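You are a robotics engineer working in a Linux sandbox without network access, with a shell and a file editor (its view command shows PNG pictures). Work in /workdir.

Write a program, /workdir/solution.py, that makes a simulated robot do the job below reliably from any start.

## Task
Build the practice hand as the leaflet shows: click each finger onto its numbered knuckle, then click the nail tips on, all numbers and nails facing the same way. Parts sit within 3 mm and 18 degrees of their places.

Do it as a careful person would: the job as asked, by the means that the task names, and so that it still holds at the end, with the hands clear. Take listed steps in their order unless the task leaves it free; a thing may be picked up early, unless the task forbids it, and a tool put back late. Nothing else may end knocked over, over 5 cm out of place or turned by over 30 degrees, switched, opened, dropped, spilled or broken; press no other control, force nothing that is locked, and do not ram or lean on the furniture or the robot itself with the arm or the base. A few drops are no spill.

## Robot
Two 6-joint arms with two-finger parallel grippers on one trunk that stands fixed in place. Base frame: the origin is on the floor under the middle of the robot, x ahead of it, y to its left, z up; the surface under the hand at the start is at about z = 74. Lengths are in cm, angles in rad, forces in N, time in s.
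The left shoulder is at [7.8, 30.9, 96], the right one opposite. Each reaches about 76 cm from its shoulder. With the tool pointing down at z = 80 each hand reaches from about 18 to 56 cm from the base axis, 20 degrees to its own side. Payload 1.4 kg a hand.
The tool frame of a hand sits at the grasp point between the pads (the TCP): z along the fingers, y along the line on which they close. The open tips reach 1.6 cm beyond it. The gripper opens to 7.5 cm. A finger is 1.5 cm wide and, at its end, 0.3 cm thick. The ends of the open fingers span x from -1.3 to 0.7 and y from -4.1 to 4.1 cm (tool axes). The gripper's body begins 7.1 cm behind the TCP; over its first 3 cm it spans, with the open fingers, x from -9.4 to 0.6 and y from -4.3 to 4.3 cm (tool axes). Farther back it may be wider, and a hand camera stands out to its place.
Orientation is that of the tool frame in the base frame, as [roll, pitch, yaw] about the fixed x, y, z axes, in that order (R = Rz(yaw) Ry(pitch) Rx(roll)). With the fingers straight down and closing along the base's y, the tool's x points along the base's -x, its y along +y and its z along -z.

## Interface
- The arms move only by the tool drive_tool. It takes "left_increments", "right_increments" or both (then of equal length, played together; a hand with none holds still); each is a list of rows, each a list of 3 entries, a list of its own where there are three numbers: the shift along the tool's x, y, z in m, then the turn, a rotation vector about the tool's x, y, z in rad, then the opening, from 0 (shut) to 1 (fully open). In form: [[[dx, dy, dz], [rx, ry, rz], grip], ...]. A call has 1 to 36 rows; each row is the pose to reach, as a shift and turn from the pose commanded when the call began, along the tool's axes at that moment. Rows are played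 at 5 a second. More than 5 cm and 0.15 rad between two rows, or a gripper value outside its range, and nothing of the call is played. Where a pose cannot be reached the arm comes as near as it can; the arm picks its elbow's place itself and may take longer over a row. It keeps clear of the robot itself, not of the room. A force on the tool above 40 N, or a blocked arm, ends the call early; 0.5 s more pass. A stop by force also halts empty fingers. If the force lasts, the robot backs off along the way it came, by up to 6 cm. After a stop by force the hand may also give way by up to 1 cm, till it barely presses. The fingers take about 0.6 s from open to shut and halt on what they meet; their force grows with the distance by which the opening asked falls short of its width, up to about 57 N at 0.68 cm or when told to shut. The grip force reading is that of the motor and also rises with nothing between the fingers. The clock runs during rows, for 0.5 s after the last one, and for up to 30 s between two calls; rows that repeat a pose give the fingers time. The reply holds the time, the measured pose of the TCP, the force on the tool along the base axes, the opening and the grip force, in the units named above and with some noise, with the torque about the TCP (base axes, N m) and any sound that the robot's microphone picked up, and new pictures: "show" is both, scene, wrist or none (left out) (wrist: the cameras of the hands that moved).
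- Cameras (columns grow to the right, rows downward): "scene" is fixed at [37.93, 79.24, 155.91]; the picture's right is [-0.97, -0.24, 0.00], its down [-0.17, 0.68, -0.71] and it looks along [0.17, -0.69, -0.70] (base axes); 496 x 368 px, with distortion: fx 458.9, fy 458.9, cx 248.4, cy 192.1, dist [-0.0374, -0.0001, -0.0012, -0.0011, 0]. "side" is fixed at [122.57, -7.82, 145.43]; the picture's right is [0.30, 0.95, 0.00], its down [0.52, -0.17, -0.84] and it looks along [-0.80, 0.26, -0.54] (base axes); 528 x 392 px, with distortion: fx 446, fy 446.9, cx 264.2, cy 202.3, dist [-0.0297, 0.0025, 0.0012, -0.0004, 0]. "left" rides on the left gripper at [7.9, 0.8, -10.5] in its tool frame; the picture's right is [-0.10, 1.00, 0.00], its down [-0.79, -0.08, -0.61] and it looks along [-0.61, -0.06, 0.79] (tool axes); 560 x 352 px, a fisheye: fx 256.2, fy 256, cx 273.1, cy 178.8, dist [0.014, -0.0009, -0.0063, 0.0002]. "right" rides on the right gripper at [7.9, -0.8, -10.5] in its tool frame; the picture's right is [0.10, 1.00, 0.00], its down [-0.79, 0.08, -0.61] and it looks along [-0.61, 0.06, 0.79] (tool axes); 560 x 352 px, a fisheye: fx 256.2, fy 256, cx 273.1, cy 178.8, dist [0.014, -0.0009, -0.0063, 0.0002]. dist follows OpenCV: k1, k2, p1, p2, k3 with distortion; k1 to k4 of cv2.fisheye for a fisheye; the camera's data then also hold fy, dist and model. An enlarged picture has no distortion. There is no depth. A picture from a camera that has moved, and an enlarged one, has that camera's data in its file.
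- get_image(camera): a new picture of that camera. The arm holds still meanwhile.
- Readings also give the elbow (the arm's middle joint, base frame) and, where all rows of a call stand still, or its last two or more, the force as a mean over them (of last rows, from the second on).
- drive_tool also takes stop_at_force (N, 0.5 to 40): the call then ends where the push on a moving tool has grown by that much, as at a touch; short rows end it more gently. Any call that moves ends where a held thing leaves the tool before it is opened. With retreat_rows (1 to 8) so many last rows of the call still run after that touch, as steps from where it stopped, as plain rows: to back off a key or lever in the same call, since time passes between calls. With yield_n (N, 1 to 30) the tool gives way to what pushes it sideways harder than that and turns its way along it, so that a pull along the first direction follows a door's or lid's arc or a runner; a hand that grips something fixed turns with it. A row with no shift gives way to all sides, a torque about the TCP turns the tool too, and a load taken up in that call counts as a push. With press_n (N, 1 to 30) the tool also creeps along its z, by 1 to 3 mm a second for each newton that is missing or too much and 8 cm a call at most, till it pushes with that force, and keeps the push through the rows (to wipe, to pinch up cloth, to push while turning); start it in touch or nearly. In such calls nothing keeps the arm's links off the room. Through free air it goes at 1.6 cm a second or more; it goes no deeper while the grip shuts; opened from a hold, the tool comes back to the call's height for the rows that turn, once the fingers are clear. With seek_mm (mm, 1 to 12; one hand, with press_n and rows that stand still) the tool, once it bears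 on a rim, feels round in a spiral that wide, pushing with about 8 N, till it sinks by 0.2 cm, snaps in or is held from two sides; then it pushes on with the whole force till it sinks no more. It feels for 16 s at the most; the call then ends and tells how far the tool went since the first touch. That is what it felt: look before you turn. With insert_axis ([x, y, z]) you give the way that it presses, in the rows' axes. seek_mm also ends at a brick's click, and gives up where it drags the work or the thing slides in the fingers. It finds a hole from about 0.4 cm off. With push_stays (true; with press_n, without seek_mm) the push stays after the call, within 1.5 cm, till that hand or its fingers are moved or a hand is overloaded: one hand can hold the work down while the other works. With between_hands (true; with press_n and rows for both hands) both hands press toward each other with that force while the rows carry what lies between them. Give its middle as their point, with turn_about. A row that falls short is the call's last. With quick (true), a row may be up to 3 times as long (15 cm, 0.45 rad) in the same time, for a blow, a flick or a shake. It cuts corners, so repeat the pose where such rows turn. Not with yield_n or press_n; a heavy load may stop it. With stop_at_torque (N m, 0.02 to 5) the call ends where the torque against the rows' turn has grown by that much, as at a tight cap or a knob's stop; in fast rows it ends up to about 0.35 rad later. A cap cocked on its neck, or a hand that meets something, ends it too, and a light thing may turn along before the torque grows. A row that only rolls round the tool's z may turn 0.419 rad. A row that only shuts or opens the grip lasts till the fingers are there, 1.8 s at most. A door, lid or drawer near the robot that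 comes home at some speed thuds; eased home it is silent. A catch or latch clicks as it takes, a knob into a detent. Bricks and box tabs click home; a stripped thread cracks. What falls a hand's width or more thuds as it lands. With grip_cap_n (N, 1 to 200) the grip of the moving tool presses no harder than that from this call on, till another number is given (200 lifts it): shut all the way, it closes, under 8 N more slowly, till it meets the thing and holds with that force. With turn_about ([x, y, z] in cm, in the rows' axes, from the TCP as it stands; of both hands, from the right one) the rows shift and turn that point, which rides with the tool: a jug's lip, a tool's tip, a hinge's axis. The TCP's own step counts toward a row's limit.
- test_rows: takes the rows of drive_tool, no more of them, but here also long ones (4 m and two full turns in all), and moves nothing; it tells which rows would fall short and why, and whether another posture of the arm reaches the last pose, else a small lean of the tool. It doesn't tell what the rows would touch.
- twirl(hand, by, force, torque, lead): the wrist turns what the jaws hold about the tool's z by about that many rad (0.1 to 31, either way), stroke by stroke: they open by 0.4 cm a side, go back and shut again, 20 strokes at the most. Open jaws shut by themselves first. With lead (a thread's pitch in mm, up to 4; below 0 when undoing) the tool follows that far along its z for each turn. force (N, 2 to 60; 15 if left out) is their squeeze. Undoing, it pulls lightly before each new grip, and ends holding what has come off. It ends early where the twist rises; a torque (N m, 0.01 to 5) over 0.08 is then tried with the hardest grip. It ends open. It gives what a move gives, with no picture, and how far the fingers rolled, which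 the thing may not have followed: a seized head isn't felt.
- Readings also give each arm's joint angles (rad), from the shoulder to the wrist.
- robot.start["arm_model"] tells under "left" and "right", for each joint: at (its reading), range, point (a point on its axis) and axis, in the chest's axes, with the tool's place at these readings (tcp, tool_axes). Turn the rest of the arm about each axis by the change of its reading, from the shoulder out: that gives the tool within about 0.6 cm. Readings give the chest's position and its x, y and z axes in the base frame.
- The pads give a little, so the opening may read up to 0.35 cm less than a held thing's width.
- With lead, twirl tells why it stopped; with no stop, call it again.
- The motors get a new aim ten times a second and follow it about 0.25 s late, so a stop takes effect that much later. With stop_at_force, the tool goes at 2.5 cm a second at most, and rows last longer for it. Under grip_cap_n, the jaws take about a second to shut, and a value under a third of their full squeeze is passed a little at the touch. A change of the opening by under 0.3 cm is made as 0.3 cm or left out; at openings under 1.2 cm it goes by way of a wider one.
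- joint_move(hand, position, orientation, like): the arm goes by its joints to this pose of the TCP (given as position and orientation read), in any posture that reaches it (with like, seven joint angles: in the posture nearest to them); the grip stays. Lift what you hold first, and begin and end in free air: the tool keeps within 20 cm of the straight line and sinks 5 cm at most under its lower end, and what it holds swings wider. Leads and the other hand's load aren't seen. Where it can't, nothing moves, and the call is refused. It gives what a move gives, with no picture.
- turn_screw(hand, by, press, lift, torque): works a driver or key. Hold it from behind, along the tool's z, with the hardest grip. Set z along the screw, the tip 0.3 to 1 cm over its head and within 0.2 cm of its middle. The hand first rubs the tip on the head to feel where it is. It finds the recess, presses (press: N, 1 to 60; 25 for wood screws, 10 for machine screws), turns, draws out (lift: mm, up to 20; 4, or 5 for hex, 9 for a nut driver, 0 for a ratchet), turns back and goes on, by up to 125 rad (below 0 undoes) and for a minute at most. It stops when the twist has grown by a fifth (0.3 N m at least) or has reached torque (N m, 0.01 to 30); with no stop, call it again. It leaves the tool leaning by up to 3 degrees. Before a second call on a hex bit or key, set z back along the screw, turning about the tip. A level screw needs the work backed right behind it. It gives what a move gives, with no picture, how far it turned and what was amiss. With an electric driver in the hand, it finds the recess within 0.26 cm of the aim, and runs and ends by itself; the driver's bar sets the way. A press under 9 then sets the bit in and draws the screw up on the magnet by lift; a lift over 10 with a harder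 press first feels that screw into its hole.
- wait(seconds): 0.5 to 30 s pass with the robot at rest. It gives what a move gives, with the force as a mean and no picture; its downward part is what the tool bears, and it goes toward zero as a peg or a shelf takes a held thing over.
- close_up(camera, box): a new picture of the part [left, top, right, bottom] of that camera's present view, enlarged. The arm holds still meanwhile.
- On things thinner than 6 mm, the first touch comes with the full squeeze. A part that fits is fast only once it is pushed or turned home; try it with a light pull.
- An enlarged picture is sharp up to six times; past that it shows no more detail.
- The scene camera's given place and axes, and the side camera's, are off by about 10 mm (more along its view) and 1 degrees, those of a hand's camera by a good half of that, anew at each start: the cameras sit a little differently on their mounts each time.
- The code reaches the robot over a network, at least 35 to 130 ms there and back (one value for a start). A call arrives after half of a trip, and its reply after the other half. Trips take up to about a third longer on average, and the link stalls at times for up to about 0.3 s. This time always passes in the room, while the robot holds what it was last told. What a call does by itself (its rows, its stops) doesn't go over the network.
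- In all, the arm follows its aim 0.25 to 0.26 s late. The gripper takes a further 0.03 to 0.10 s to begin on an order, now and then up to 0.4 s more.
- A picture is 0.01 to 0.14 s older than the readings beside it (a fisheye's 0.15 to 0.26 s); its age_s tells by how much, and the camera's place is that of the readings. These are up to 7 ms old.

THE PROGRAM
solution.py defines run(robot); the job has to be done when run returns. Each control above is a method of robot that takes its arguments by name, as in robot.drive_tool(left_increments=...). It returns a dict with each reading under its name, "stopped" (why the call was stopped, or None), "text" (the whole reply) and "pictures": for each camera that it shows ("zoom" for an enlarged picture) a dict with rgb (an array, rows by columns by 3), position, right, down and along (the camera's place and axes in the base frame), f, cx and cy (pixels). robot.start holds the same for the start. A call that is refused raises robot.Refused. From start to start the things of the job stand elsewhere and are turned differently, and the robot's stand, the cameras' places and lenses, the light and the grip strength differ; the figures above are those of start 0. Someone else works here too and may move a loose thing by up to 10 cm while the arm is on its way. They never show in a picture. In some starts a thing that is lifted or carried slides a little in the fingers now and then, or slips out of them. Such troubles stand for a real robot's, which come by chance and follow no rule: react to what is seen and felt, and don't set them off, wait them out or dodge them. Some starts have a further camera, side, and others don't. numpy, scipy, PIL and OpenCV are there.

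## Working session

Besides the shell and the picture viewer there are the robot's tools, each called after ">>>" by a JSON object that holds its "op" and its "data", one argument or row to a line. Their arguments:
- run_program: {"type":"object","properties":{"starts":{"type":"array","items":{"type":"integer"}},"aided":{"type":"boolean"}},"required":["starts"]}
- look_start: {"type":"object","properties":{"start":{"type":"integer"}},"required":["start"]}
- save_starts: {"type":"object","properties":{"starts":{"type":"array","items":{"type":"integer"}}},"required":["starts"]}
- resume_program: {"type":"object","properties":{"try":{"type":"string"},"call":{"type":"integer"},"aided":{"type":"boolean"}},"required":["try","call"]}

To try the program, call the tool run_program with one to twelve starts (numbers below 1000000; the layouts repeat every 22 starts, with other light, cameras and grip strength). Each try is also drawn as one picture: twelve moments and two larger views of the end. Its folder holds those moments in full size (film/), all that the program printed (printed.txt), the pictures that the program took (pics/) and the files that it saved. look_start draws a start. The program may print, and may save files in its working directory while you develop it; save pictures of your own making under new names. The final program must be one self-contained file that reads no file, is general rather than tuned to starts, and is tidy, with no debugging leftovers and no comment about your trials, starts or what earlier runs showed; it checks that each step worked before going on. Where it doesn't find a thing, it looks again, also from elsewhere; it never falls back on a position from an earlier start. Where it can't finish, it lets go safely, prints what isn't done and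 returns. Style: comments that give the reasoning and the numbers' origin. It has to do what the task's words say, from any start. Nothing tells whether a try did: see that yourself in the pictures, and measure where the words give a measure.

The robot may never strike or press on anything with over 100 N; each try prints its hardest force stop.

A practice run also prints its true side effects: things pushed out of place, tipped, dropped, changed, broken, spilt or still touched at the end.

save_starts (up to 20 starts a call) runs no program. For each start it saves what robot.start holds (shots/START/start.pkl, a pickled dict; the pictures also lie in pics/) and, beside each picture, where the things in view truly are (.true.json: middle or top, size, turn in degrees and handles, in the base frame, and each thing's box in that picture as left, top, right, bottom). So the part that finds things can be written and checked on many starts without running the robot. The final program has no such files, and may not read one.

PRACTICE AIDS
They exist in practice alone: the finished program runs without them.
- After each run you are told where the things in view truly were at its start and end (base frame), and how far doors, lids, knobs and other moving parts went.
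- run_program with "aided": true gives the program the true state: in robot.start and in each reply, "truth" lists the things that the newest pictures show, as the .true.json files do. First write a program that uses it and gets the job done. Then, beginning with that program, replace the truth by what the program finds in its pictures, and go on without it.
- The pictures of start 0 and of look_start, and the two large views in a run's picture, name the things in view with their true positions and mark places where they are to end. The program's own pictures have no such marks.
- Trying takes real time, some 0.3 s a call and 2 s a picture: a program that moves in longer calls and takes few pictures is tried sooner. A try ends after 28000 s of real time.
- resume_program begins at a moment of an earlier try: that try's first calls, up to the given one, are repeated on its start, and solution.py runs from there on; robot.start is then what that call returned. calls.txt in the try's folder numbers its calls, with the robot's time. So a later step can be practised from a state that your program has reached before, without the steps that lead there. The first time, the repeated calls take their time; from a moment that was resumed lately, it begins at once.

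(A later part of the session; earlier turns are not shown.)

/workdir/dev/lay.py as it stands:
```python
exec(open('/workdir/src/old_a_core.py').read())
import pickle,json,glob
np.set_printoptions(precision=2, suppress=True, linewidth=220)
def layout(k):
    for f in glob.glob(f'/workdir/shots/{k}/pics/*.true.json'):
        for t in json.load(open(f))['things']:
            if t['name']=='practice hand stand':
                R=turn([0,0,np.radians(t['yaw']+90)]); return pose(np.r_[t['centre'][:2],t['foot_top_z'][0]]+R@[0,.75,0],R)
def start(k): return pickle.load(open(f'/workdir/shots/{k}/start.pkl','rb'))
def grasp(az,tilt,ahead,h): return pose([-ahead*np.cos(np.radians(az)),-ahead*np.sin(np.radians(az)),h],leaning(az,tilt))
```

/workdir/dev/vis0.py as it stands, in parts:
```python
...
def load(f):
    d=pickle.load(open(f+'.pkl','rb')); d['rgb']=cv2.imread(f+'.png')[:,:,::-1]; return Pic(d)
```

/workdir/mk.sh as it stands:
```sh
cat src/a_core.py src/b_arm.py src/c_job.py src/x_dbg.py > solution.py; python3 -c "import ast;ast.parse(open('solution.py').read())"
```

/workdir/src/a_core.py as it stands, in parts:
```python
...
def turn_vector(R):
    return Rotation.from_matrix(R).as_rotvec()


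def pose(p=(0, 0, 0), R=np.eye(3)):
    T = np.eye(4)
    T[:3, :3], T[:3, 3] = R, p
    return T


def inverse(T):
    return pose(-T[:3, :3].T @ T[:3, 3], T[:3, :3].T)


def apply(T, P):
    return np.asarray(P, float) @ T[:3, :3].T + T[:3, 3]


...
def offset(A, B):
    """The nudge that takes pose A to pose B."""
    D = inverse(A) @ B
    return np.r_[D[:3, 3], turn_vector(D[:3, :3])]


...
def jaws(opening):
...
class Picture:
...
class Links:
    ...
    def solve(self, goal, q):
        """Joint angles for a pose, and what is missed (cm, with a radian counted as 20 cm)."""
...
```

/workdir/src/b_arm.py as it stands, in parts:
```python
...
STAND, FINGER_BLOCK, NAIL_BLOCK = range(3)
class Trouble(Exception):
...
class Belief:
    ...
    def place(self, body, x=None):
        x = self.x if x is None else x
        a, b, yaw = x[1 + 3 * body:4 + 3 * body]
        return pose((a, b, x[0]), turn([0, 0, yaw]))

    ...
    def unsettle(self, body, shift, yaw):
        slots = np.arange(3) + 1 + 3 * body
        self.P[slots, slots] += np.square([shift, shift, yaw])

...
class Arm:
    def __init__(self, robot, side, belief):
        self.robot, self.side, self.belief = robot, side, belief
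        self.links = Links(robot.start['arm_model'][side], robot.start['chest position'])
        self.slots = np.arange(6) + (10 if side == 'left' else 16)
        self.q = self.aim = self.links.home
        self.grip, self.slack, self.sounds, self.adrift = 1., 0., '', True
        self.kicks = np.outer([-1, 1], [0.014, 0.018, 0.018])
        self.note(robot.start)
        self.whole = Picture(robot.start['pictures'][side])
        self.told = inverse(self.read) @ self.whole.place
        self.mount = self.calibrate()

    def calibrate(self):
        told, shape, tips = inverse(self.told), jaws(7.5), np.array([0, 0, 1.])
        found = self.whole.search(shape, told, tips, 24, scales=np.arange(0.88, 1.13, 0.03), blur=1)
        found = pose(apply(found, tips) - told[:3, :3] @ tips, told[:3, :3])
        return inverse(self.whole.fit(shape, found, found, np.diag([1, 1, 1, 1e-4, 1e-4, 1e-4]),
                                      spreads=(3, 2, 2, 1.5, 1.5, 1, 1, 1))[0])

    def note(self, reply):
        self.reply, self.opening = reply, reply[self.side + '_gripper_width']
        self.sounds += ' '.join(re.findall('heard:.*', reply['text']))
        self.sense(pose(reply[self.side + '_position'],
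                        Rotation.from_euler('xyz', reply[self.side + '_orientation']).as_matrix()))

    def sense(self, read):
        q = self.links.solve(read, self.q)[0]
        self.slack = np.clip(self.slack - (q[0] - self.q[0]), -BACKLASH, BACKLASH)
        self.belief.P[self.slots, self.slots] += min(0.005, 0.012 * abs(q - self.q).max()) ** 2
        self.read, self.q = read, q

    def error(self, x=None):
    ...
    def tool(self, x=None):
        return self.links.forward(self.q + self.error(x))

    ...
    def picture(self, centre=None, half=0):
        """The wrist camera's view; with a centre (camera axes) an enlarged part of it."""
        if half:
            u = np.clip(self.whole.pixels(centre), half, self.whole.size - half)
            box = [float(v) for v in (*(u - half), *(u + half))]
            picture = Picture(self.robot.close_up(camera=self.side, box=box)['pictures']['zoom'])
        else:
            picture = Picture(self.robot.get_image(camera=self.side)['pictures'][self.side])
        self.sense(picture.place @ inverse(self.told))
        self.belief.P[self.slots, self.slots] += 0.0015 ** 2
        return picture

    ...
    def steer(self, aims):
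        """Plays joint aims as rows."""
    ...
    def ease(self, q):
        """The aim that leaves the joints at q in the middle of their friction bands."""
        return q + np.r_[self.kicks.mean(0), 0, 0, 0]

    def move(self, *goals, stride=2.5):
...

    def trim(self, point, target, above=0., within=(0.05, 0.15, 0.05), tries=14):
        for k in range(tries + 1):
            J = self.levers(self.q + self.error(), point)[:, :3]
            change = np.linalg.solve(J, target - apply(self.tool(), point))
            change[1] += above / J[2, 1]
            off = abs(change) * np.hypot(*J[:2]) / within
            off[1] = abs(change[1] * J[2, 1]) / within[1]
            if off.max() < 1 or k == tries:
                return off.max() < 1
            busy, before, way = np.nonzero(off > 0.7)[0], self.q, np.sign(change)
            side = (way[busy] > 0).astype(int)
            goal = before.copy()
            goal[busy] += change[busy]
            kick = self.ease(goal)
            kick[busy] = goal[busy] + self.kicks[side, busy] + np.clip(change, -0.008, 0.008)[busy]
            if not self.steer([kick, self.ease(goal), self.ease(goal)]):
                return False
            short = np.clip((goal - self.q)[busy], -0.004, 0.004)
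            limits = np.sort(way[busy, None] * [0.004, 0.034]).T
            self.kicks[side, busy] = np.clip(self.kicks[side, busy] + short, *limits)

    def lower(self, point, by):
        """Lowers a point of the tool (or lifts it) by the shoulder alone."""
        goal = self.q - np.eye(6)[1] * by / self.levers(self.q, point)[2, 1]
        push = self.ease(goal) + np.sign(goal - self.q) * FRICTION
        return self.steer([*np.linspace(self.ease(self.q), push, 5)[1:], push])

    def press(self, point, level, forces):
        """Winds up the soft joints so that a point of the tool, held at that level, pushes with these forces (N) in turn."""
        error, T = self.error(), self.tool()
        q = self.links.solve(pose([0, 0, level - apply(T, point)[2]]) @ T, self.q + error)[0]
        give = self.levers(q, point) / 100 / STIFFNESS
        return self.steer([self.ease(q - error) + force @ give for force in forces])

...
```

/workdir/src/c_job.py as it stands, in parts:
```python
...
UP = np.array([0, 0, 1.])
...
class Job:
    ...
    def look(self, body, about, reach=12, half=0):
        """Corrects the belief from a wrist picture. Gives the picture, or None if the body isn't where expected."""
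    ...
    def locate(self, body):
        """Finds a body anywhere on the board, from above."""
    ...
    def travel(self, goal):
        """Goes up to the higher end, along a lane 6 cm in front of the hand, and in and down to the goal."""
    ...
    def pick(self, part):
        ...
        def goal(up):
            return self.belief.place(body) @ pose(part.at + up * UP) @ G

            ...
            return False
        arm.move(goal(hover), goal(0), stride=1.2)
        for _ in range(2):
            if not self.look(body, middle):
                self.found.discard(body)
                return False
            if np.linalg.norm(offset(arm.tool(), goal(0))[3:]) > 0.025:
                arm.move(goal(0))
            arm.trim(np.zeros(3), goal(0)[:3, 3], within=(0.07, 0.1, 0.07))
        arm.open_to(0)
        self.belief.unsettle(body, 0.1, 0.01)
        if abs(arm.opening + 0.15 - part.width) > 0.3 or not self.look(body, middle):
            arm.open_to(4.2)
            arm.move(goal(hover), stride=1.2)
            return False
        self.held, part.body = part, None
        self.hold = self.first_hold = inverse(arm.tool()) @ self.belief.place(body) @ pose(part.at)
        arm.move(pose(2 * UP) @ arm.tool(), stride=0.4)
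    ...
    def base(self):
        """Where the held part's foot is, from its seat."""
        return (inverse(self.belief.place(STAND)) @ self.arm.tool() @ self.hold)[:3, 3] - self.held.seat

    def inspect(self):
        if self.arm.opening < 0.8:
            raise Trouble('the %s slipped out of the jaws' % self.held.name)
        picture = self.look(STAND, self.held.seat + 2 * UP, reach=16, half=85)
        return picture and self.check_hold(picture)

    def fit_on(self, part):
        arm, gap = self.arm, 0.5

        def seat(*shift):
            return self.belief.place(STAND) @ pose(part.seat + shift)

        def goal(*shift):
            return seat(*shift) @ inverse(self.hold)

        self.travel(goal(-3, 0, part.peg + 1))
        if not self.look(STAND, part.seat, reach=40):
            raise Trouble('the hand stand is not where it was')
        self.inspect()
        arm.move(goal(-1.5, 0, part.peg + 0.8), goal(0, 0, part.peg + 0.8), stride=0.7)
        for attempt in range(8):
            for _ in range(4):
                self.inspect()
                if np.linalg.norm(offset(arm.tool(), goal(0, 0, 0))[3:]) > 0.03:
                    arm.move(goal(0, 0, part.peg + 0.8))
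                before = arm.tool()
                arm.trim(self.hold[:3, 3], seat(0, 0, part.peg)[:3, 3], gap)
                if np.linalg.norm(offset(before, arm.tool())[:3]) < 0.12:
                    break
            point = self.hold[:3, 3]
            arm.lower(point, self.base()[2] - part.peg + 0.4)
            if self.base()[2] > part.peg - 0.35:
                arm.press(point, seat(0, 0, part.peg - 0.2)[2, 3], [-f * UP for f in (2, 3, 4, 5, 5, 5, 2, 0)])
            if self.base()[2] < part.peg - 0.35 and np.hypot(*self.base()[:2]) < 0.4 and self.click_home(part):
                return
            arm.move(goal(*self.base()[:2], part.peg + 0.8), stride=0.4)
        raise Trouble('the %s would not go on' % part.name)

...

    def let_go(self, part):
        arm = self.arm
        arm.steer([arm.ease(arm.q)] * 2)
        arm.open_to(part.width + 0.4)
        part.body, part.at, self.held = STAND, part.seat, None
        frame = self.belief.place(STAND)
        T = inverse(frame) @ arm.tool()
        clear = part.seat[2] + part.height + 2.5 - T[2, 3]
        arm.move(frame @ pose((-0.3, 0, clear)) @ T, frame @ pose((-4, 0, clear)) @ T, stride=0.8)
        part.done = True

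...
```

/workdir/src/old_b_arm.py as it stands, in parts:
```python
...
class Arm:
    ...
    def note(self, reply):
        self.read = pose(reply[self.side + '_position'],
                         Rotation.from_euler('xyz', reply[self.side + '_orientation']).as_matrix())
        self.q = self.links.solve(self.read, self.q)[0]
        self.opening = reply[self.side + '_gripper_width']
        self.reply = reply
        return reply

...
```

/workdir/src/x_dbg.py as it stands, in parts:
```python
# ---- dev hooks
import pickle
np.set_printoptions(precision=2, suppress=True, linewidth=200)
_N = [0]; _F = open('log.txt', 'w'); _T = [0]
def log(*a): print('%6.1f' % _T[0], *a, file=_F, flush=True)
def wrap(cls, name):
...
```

View /workdir/pics/a.png

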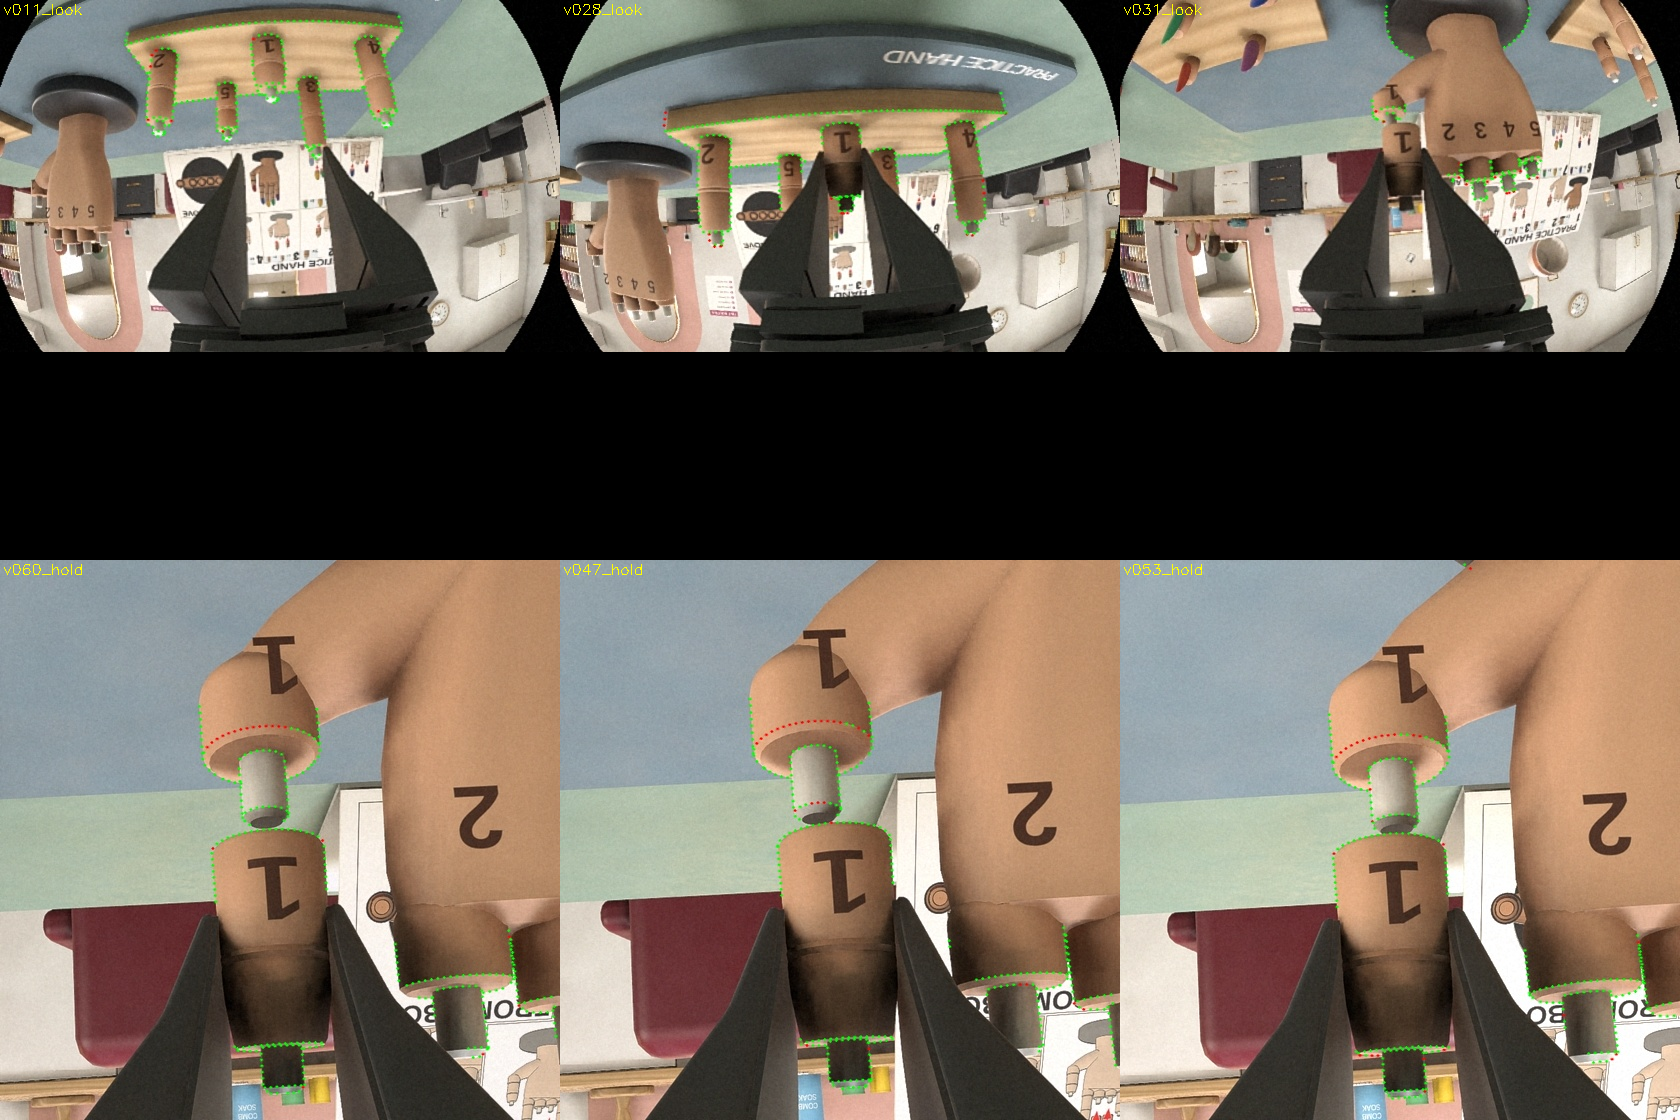

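```bash
cd /workdir; python3 - <<'E'
s=open('src/x_dbg.py').read()
s=s.replace("import pickle","import pickle, time as _tm\n_T0 = _tm.time()").replace("print('%6.1f' % _T[0], *a,","print('%6.1f %4.0f %3.0f' % (_T[0], _tm.time() - _T0, _tm.process_time()), *a,")
open('src/x_dbg.py','w').write(s)
E
cat > src/e10.py <<'E'

def run(robot):
    j = Job(robot); j.arm = j.arms['right']; j.locate(STAND); part = j.parts[0]; j.pick(part); arm = j.arm
    seat = lambda *s: j.belief.place(STAND) @ pose(part.seat + s); goal = lambda *s: seat(*s) @ inverse(j.hold)
    j.travel(goal(-3, 0, part.peg + 1)); j.look(STAND, part.seat, reach=40); j.inspect()
    arm.move(goal(-1.5, 0, part.peg + 0.8), goal(0, 0, part.peg + 0.8), stride=0.7)
    for n, off in enumerate([(0, 0), (0, 0), (.1, 0), (-.1, 0), (0, .1), (0, -.1), (.2, 0), (-.2, 0), (0, .2), (0, -.2), (.3, 0), (-.3, 0), (0, 0), (0, 0)]):
        j.inspect(); point = j.hold[:3, 3]
        arm.trim(point, seat(*off, part.peg)[:3, 3], .5); w0 = j.base()
        arm.lower(point, j.base()[2] - part.peg + 0.3); w1 = j.base(); j.inspect(); w2 = j.base()
        ring = [np.array([3 * np.cos(t), 3 * np.sin(t), -6]) for t in np.arange(17) * np.pi / 4]
        arm.press(point, seat(0, 0, part.peg - .2)[2, 3], [-3 * UP, -6 * UP] + ring + [-6 * UP]); w3 = j.base(); f = arm.reply['left_force']
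        arm.steer([arm.ease(arm.q)] * 2)
        print('OFF', off, 'hover', w0, 'low', w1, 'seen', w2, 'wiggled', w3, f, 'eased', j.base(), arm.sounds)
        if 'snap' in arm.sounds: break
        arm.move(goal(*j.base()[:2], part.peg + 0.8), stride=0.4)
E
cat src/a_core.py src/b_arm.py src/c_job.py src/x_dbg.py src/e10.py > solution.py
```

```text
(no output)
```

>>> {"op": "run_program", "data": {
  "starts": [3]
}}

```text
start 3: the program ran to its end; ended at 255 s after 173 calls; force stops 0; side effects: ph thumb is still touched; picture: runs/017_start3/film.png
truly, at the start (base frame, cm): practice hand stand middle [52.0, 14.2, 82.5], turned -89.0 degrees; practice thumb middle [45.4, 33.8, 78.4], turned -89.0 degrees; red nail tip middle [51.6, -8.6, 78.0], turned -89.0 degrees; practice index finger middle [45.5, 26.8, 79.1], turned -89.0 degrees; blue nail tip middle [45.9, 1.8, 78.0], turned -89.0 degrees; practice middle finger middle [50.9, 37.4, 79.6], turned -89.0 degrees; yellow nail tip middle [46.1, -12.2, 78.0], turned -89.0 degrees; practice ring finger middle [45.2, 40.8, 79.3], turned -89.0 degrees; green nail tip middle [46.0, -5.2, 78.0], turned -89.0 degrees; practice little finger middle [51.0, 30.4, 78.6], turned -89.0 degrees; purple nail tip middle [51.5, -1.6, 78.0], turned -89.0 degrees; nail peg block middle [48.8, -5.1, 75.8], turned -89.0 degrees; scrap tray middle [48.5, -27.5, 75.2], turned -90.0 degrees; finger peg block middle [48.2, 33.9, 76.0], turned -89.0 degrees
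truly, at the end (base frame, cm): practice hand stand middle [51.9, 14.1, 82.5], turned -90.0 degrees; practice thumb middle [52.0, 8.3, 88.3], turned -97.0 degrees; red nail tip middle [51.6, -8.6, 78.0], turned -89.0 degrees; practice index finger middle [45.4, 26.8, 79.1], turned -89.0 degrees; blue nail tip middle [45.8, 1.8, 78.0], turned -89.0 degrees; practice middle finger middle [50.8, 37.4, 79.6], turned -89.0 degrees; yellow nail tip middle [46.1, -12.2, 78.0], turned -89.0 degrees; practice ring finger middle [45.2, 40.8, 79.3], turned -89.0 degrees; green nail tip middle [45.9, -5.2, 78.0], turned -89.0 degrees; practice little finger middle [51.0, 30.4, 78.6], turned -89.0 degrees; purple nail tip middle [51.5, -1.6, 78.0], turned -89.0 degrees; practice hand board middle [57.0, 15.0, 74.4], turned -89.0 degrees; nail peg block middle [48.8, -5.1, 75.8], turned -89.0 degrees; finger peg block middle [48.1, 33.8, 76.0], turned -89.0 degrees; scrap tray middle [48.5, -27.5, 75.2], turned -90.0 degrees; practice hand leaflet middle [85.0, 36.0, 87.3], turned -90.0 degrees
OFF (0, 0) hover [ 0.09 -0.    1.7 ] low [0.04 0.   1.04] seen [-0.08  0.01  1.06] wiggled [ 0.04 -0.19  0.21] [4.8, -2.3, 3.4] eased [-0.01 -0.13  0.21] 
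OFF (0, 0) hover [ 0.1  -0.04  1.6 ] low [ 0.04 -0.    1.05] seen [-0.06  0.05  1.03] wiggled [-0.01 -0.2   0.25] [2.7, 0.8, 0.1] eased [-0.02 -0.15  0.24] 
OFF (0.1, 0) hover [ 0.18 -0.08  1.74] low [0.07 0.01 1.  ] seen [0.02 0.08 0.99] wiggled [ 0.02 -0.13  0.18] [2.6, -0.2, 1.8] eased [-0.02 -0.11  0.18] 
OFF (-0.1, 0) hover [-0.05 -0.09  1.74] low [-0.05 -0.07  1.2 ] seen [-0.23 -0.27  1.19] wiggled [-0.08 -0.38  0.6 ] [4.4, -3.3, 1.8] eased [-0.08 -0.26  0.56] 
OFF (0, 0.1) hover [0.12 0.07 1.68] low [0.07 0.09 0.97] seen [-0.02  0.04  1.  ] wiggled [ 0.07 -0.19  0.22] [5.0, -3.4, 2.5] eased [ 0.07 -0.13  0.23] 
OFF (0, -0.1) hover [ 0.12 -0.14  1.76] low [ 0.05 -0.06  1.04] seen [0.02 0.08 1.  ] wiggled [ 0.01 -0.19  0.18] [-2.2, 0.8, 1.8] eased [-0.02 -0.12  0.19] 
OFF (0.2, 0) hover [ 0.28 -0.02  1.74] low [0.19 0.01 1.01] seen [0.1  0.04 1.02] wiggled [ 0.02 -0.18  0.22] [3.1, -1.7, 3.6] eased [ 0.02 -0.08  0.25] 
OFF (-0.2, 0) hover [-0.13 -0.08  1.74] low [-0.19 -0.04  1.2 ] seen [-0.38 -0.2   1.21] wiggled [-0.03 -0.29  1.09] [3.4, -2.4, 4.1] eased [-0.04 -0.16  1.06] 
OFF (0, 0.2) hover [0.05 0.14 1.71] low [0.09 0.17 1.22] seen [0.12 0.42 1.21] wiggled [ 0.05 -0.02  0.2 ] [2.8, -0.7, 1.7] eased [0.03 0.02 0.19] 
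OFF (0, -0.2) hover [ 0.1  -0.24  1.7 ] low [ 0.02 -0.2   1.21] seen [-0.13 -0.3   1.2 ] wiggled [-0.05 -0.32  0.16] [0.2, 1.2, -0.2] eased [-0.08 -0.25  0.19] 
OFF (0.3, 0) hover [ 0.38 -0.03  1.6 ] low [0.33 0.02 1.16] seen [0.25 0.07 1.15] wiggled [ 0.1  -0.07  0.2 ] [2.1, -1.4, 3.3] eased [ 0.09 -0.01  0.25] 
OFF (-0.3, 0) hover [-0.19 -0.12  1.78] low [-0.27 -0.06  1.19] seen [-0.36 -0.11  1.21] wiggled [-0.03 -0.18  0.75] [3.2, -0.2, 1.7] eased [-0.01 -0.07  0.75] 
OFF (0, 0) hover [ 0.13 -0.03  1.68] low [ 0.07 -0.01  1.07] seen [0.02 0.14 1.04] wiggled [ 0.11 -0.06  0.11] [-0.1, -0.6, 2.4] eased [ 0.12 -0.06  0.17] 
OFF (0, 0) hover [ 0.1  -0.07  1.67] low [0.01 0.01 1.  ] seen [-0.03  0.04  0.99] wiggled [ 0.05 -0.16  0.17] [5.3, -2.9, 3.1] eased [ 0.11 -0.1   0.18]
```

```bash
cd /workdir; head -42 runs/017_start3/log.txt | cut -c1-110; tail -1 runs/017_start3/log.txt
```

```text
   1.6    1   1 #1   move right 1 to [ 29.79 -15.   103.  ] miss [-0.01  0.02 -0.14] [-0.   0.2 -0. ]
   6.3    4   1 #3   move right 1 to [ 26. -48. 103.] miss [ 0.    0.05 -0.28] [-0.3  0.2 -0.4]
   7.7    5   1 #4   move left 1 to [ 26.31  46.77 103.  ] miss [-0.01 -0.03 -0.22] [ 0.1  0.1 -0. ]
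  12.4    8   1 #6   move left 1 to [ 36.  15. 103.] miss [ 0.34  0.02 -0.26] [ 0.3 -0.   0.1]
  12.4    9   2 LOCATED 0 [52.01 15.07  0.06] 74.68983823364468
  12.4    9   2 PICK thumb
  14.7   11   2 #8   move left 1 to [ 36.  15. 103.] miss [0.03 0.05 0.06] [-0.1  0.2  0. ]
  14.7   13   3 LOCATED 1 [47.31 33.93  0.06] 74.67488595183495
  21.0   16   3 #10   move left 5 to [43.82 33.66 85.87] miss [-0.2  -0.14 -0.27] [0.1 0.6 0.3]
  21.0   17   3 #11  look 1 {'reach': 40} q 0.80 corr [-0.86  0.37 -0.02] 
  23.8   19   3 #12   move left 2 to [44.51 33.54 78.78] miss [-0.2   0.08 -0.07] [ 0.   0.3 -0.2]
  23.8   19   4 #13  look 1 {} q 0.78 corr [-0.01  0.   -0.02] 
  29.8   23   4    trim True 5 [-0.21  0.08 -0.09] -> [-0.04  0.05 -0.04] [[-12.0, 10.0], [-18.0, 18.0], [-11.
  29.8   24   4 #19  look 1 {} q 0.78 corr [-0.13  0.05 -0.02] 
  33.4   26   4    trim True 3 [-0.17  0.09 -0.07] -> [-0.04  0.06 -0.05] [[-12.0, 14.0], [-18.0, 18.0], [-11.
  35.4   31   4 #24  look 1 {} q 0.77 corr [-0.11 -0.17 -0.02] 
  37.9   35   4 #25   move left 1 to [44.44 33.58 80.79] miss [-0.12 -0.03 -0.16] [0.  0.3 0. ]
  37.9   35   4 picked True left 1.89 [1.38 0.05 2.62]
  42.7   41   4 #26   move left 5 to [48.62  8.14 88.99] miss [-0.16  0.05 -0.1 ] [0.2 0.3 0.2]
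  42.7   42   4 #27  look 0 {'reach': 40} q 0.74 corr [ 0.21  0.16 -0.09] 
  42.7   44   4 #28  look 0 {'reach': 16, 'half': 85} q 0.79 corr [ 0.04 -0.04 -0.05] 
  42.7   44   4      hold 0.75 0.75 [0.06 0.01 0.01] [ 0.7 -0.1] loose [0.08 0.01 0.01] [ 0.7 -0.3] BASE [-2.8
  45.4   47   4 #29   move left 2 to [51.1   8.38 88.87] miss [-0.37 -0.21 -0.21] [0.1 0.3 0.4]
  45.4   47   5 #30  look 0 {'reach': 16, 'half': 85} q 0.71 corr [ 0.03  0.21 -0.03] 
  45.4   48   5      hold 0.78 0.80 [0.07 0.01 0.02] [ 0.7 -0.4] loose [0.09 0.01 0.02] [ 0.7 -0.8] BASE [-0.3
  52.8   57   5    trim True 6 [-0.35  0.02  0.56] -> [ 0.09 -0.    0.5 ] [[-13.0, 13.0], [-18.0, 19.0], [-16.
  54.4   60   5 #37    lower 0.8 base [0.04 0.   1.04] [-1.0, 1.1, 2.4]
  54.4   61   5 #38  look 0 {'reach': 16, 'half': 85} q 0.68 corr [-0.12  0.01  0.02] 
  54.4   61   5      hold 0.79 0.80 [0.07 0.01 0.02] [ 0.7 -0.3] loose [0.08 0.01 0.02] [ 0.8 -0.6] BASE [-0.0
  59.3   77   5 #39    press 6.0 base [ 0.04 -0.19  0.21] [4.8, -2.3, 3.4]
  62.6   84   5 #41   move left 1 to [51.11  8.14 88.85] miss [-0.07  0.06 -0.36] [-0.2  0.4  0.2]
  62.6   85   5 #42  look 0 {'reach': 16, 'half': 85} q 0.68 corr [-0.01  0.13 -0.04] 
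  62.6   85   6      hold 0.78 0.78 [0.07 0.01 0.01] [ 0.8 -0.4] loose [0.1  0.01 0.01] [ 0.9 -0.8] BASE [-0.1
  66.4   90   6    trim True 3 [-0.11  0.08  0.4 ] -> [ 0.1  -0.04  0.4 ] [[-13.0, 13.0], [-22.0, 15.0], [-15.
  68.0   92   6 #46    lower 0.7 base [ 0.04 -0.    1.05] [-4.1, 0.8, 1.0]
  68.0   93   6 #47  look 0 {'reach': 16, 'half': 85} q 0.68 corr [-0.1   0.05 -0.02] 
  68.0   93   6      hold 0.77 0.79 [0.07 0.01 0.01] [ 0.8 -0.5] loose [0.1  0.02 0.02] [ 0.9 -1.1] BASE [-0.0
  72.9  108   6 #48    press 6.0 base [-0.01 -0.2   0.25] [2.7, 0.8, 0.1]
  76.2  116   6 #50   move left 1 to [51.14  8.1  88.84] miss [0.03 0.01 0.04] [-0.   0.3 -0.1]
  76.2  117   6 #51  look 0 {'reach': 16, 'half': 85} q 0.70 corr [-0.01  0.12 -0.07] 
  76.2  117   6      hold 0.74 0.77 [0.09 0.01 0.  ] [ 0.7 -0.5] loose [0.13 0.02 0.01] [ 0.9 -1.6] BASE [ 0. 
  82.3  124   6    trim True 5 [-0.1  -0.03  0.75] -> [ 0.08 -0.08  0.54] [[-16.0, 13.0], [-22.0, 20.0], [-16.
 254.9  526  15 #173   move left 1 to [51.3   8.23 88.91] miss [ 0.14 -0.08 -0.02] [-0.1 -0.2 -0.2]
```

```bash
cd /workdir; cat > dev/told.py <<'E'
exec(open('/workdir/dev/lay.py').read())
for k in range(12):
    s=start(k); read=pose(s['left_position'],Rotation.from_euler('xyz',s['left_orientation']).as_matrix()); T=inverse(read)@Picture(s['pictures']['left']).place
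    print(k,T[:3,3],(turn_vector(T[:3,:3])*1000).round(1))
E
python3 dev/told.py; cat runs/017_start3/pics/038_*.json; echo; sed -n 36,40p runs/017_start3/calls.txt; python3 -c "
import pickle; print(pickle.load(open('shots/3/start.pkl','rb'))['text'][:1500])"
```

```text
0 [  7.99   0.95 -10.38] [-496.4 -548.6 1601.7]
1 [  7.98   0.92 -10.38] [-498.4 -548.7 1599.4]
2 [  8.01   0.79 -10.3 ] [-496.5 -548.7 1600.7]
3 [  7.94   0.65 -10.39] [-495.7 -547.3 1601.6]
4 [  8.01   0.82 -10.39] [-497.  -549.9 1601.7]
5 [  7.83   0.83 -10.43] [-497.4 -547.4 1603.4]
6 [  7.95   0.87 -10.43] [-496.7 -547.9 1601.6]
7 [  7.82   0.86 -10.37] [-495.2 -548.2 1603.1]
8 [  7.99   0.6  -10.35] [-496.3 -549.1 1601.6]
9 [  8.02   0.68 -10.4 ] [-498.5 -547.4 1601.3]
10 [  7.8    0.81 -10.42] [-494.5 -546.8 1600.3]
11 [  7.8    0.71 -10.39] [-496.1 -547.3 1599.7]

36 52.8 s drive_tool
37 54.4 s drive_tool
38 54.4 s close_up
39 59.3 s drive_tool
40 60.5 s drive_tool
time: 0.0
left_position: [26.31, 46.78, 100.61]
left_orientation: [3.124, 0.0, -3.138]
left_force: [0.7, -0.2, -0.5]
left_ft_torque: [0.0, -0.01, -0.04]
left_gripper_width: 7.51
left_grasp_force: 0.1
left_joint angles: [-0.59, 0.096, 0.0, 1.621, 1.414, 1.585, -0.586]
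left_elbow: [9.8, 32.51, 122.3]
right_position: [29.78, -14.98, 100.67]
right_orientation: [3.133, 0.002, -3.138]
right_force: [0.3, 0.9, 0.5]
right_ft_torque: [0.03, 0.0, -0.02]
right_gripper_width: 7.51
right_grasp_force: 0.0
right_joint angles: [0.487, 0.18, 0.0, 1.522, 1.435, 1.564, 0.483]
right_elbow: [11.99, -26.8, 122.02]
chest position: [0.01, -0.02, 96.0]
chest axes: [[1.0, 0.0, 0.0], [0.0, 1.0, 0.0], [0.0, 0.0, 1.0]]cat: 'runs/017_start3/pics/038_*.json': No such file or directory
```

```bash
cd /workdir; python3 - <<'E'
s=open('src/b_arm.py').read()
s=s.replace('''        self.sense(pose(reply[self.side + '_position'],
                        Rotation.from_euler('xyz', reply[self.side + '_orientation']).as_matrix()))

    def sense(self, read):
        q = self.links.solve(read, self.q)[0]
''','''        self.read = pose(reply[self.side + '_position'],
                         Rotation.from_euler('xyz', reply[self.side + '_orientation']).as_matrix())
        q = self.links.solve(self.read, self.q)[0]
''').replace("        self.read, self.q = read, q\n","        self.q = q\n")
s=s.replace("        self.sense(picture.place @ inverse(self.told))\n","")
s=s.replace('''        self.told = inverse(self.read) @ self.whole.place
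''','').replace("inverse(self.told), jaws(7.5)","inverse(self.whole.place) @ self.read, jaws(7.5)")
s=s.replace("[0.014, 0.018, 0.018]","[0.005, 0.018, 0.012]")
s=s.replace('''            kick[busy] = goal[busy] + self.kicks[side, busy] + np.clip(change, -0.008, 0.008)[busy]
            if not self.steer([kick, self.ease(goal), self.ease(goal)]):
                return False
''','''            kick[busy] = goal[busy] + self.kicks[side, busy] + np.clip(change, -0.008, 0.008)[busy]
            aims = np.array([kick, self.ease(goal), self.ease(goal)])
            if 0 in busy:
                aims[:, 0] = np.linspace(self.aim[0], goal[0] + self.kicks[side[0], 0], 4)[1:]
            if not self.steer(aims):
                return False
''').replace("[0.004, 0.034]","[0.002, 0.034]").replace("short = np.clip((goal - self.q)[busy], -0.004, 0.004)","short = np.clip(0.7 * (goal - self.q)[busy], -0.004, 0.004)")
s=s.replace("within=(0.05, 0.15, 0.05), tries=14","within=(0.1, 0.2, 0.08), tries=8")
open('src/b_arm.py','w').write(s)
s=open('src/c_job.py').read()
a=s.index("        for attempt in range(8):"); b=s.index("    def let_go(")
s=s[:a]+'''        for attempt in range(6):
            for _ in range(3):
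                self.inspect()
                if np.linalg.norm(offset(arm.tool(), goal(0, 0, 0))[3:]) > 0.03:
                    arm.move(goal(0, 0, part.peg + 0.8))
                before = self.base()
                arm.trim(self.hold[:3, 3], seat(0, 0, part.peg)[:3, 3], gap)
                if np.hypot(*(self.base() - before)[:2]) < 0.15:
                    break
            arm.lower(self.hold[:3, 3], self.base()[2] - part.peg + 0.3)
            if self.work_on(part) and self.click_home(part):
                return
            arm.steer([arm.ease(arm.q)] * 2)
            arm.move(goal(*self.base()[:2], part.peg + 0.8), stride=0.4)
        raise Trouble('the %s would not go on' % part.name)

    def push(self, forces):
        level = apply(self.belief.place(STAND), self.held.seat)[2] + max(0.15, self.base()[2] - 0.2)
        self.arm.press(self.hold[:3, 3], level, forces)
        self.belief.unsettle(STAND, 0.03, 0.005)

    def work_on(self, part):
        circle = [np.array([3 * np.cos(t), 3 * np.sin(t), -6]) for t in np.arange(9) * np.pi / 4]
        for _ in range(3):
            self.push([-4 * UP] + circle + [-6 * UP])
            if np.hypot(*self.base()[:2]) > 0.55:
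                break
            if self.base()[2] < 0.35:
                return True
        return False

    def click_home(self, part):
        for peak in (14, 21, 27, 33):
            if 'snap' in self.arm.sounds or self.base()[2] > 0.5 or np.hypot(*self.base()[:2]) > 0.55:
                break
            ramp = np.r_[np.linspace(6, peak, 2 + peak // 5)[1:], peak, np.linspace(peak, 4, 2 + peak // 8)[1:]]
            self.push([-f * UP for f in ramp])
        return 'snap' in self.arm.sounds

'''+s[b:]
s=s.replace("arm, gap = self.arm, 0.5\n","arm, gap = self.arm, 0.5\n        arm.sounds = ''\n")
s=s.replace('''            arm.trim(np.zeros(3), goal(0)[:3, 3], within=(0.07, 0.1, 0.07))
''','''            before = arm.tool()
            arm.trim(np.zeros(3), goal(0)[:3, 3], within=(0.15, 0.12, 0.1))
            if np.linalg.norm(offset(before, arm.tool())[:3]) < 0.3:
                break
''')
open('src/c_job.py','w').write(s)
E
sh mk.sh
```

```text
(no output)
```

>>> {"op": "run_program", "data": {
  "starts": [3,8]
}}

```text
start 3: the program ran to its end; ended at 361 s after 221 calls; force stops 0; side effects: ph red is still touched; picture: runs/018_start3/film.png
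truly, at the start (base frame, cm): practice hand stand middle [52.0, 14.2, 82.5], turned -89.0 degrees; practice thumb middle [45.4, 33.8, 78.4], turned -89.0 degrees; red nail tip middle [51.6, -8.6, 78.0], turned -89.0 degrees; practice index finger middle [45.5, 26.8, 79.1], turned -89.0 degrees; blue nail tip middle [45.9, 1.8, 78.0], turned -89.0 degrees; practice middle finger middle [50.9, 37.4, 79.6], turned -89.0 degrees; yellow nail tip middle [46.1, -12.2, 78.0], turned -89.0 degrees; practice ring finger middle [45.2, 40.8, 79.3], turned -89.0 degrees; green nail tip middle [46.0, -5.2, 78.0], turned -89.0 degrees; practice little finger middle [51.0, 30.4, 78.6], turned -89.0 degrees; purple nail tip middle [51.5, -1.6, 78.0], turned -89.0 degrees; nail peg block middle [48.8, -5.1, 75.8], turned -89.0 degrees; scrap tray middle [48.5, -27.5, 75.2], turned -90.0 degrees; finger peg block middle [48.2, 33.9, 76.0], turned -89.0 degrees
truly, at the end (base frame, cm): practice hand stand middle [52.0, 14.2, 82.5], turned -89.0 degrees; practice thumb middle [52.0, 8.5, 86.4], turned -89.0 degrees; red nail tip middle [52.0, 8.5, 90.3], turned -89.0 degrees; practice index finger middle [52.0, 11.7, 91.6], turned -85.0 degrees; blue nail tip middle [45.8, 1.9, 78.0], turned -89.0 degrees; practice middle finger middle [52.0, 13.8, 92.5], turned -88.0 degrees; yellow nail tip middle [46.1, -12.1, 78.0], turned -89.0 degrees; practice ring finger middle [51.9, 16.0, 92.0], turned -92.0 degrees; green nail tip middle [45.9, -5.1, 78.0], turned -89.0 degrees; practice little finger middle [51.9, 18.1, 90.4], turned -88.0 degrees; purple nail tip middle [51.5, -1.5, 78.0], turned -89.0 degrees; practice hand board middle [57.0, 15.0, 74.4], turned -89.0 degrees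; nail peg block middle [48.8, -5.1, 75.8], turned -89.0 degrees; finger peg block middle [48.0, 33.9, 76.0], turned -89.0 degrees; scrap tray middle [48.5, -27.5, 75.2], turned -90.0 degrees; practice hand leaflet middle [85.0, 36.0, 87.3], turned -90.0 degrees
Stopped: the red nail tip would not go on

start 8: the program ran to its end; ended at 352 s after 202 calls; force stops 0; side effects: ph red is still touched; picture: runs/018_start8/film.png
truly, at the start (base frame, cm): practice hand stand middle [52.0, 2.7, 82.5], turned -88.0 degrees; practice thumb middle [45.1, 22.2, 78.4], turned -88.0 degrees; red nail tip middle [52.0, -20.1, 78.0], turned -88.0 degrees; practice index finger middle [45.3, 15.3, 79.1], turned -88.0 degrees; blue nail tip middle [46.1, -9.7, 78.0], turned -88.0 degrees; practice middle finger middle [50.6, 25.9, 79.6], turned -88.0 degrees; yellow nail tip middle [46.5, -23.7, 78.0], turned -88.0 degrees; practice ring finger middle [44.9, 29.2, 79.3], turned -88.0 degrees; green nail tip middle [46.3, -16.7, 78.0], turned -88.0 degrees; practice little finger middle [50.8, 18.9, 78.6], turned -88.0 degrees; purple nail tip middle [51.8, -13.1, 78.0], turned -88.0 degrees; nail peg block middle [49.1, -16.6, 75.8], turned -88.0 degrees; finger peg block middle [47.9, 22.3, 76.0], turned -88.0 degrees; scrap tray middle [48.5, -37.5, 75.2], turned -90.0 degrees; practice hand board middle [57.0, 3.6, 74.4], turned -88.0 degrees
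truly, at the end (base frame, cm): practice hand stand middle [52.1, 2.7, 82.5], turned -88.0 degrees; practice thumb middle [52.2, -2.9, 86.4], turned -91.0 degrees; red nail tip middle [52.2, -2.9, 91.1], turned -87.0 degrees; practice index finger middle [52.1, 0.2, 91.6], turned -88.0 degrees; blue nail tip middle [46.0, -9.7, 78.0], turned -89.0 degrees; practice middle finger middle [52.1, 2.4, 92.5], turned -90.0 degrees; yellow nail tip middle [46.4, -23.7, 78.0], turned -89.0 degrees; practice ring finger middle [52.0, 4.5, 92.0], turned -93.0 degrees; green nail tip middle [46.2, -16.7, 78.0], turned -89.0 degrees; practice little finger middle [51.9, 6.6, 90.4], turned -87.0 degrees; purple nail tip middle [51.7, -13.1, 78.0], turned -89.0 degrees; practice hand board middle [57.0, 3.6, 74.4], turned -88.0 degrees; nail peg block middle [49.1, -16.7, 75.8], turned -89.0 degrees; finger peg block middle [47.8, 22.3, 76.0], turned -88.0 degrees; scrap tray middle [48.5, -37.5, 75.2], turned -90.0 degrees
Stopped: the red nail tip would not go on
```

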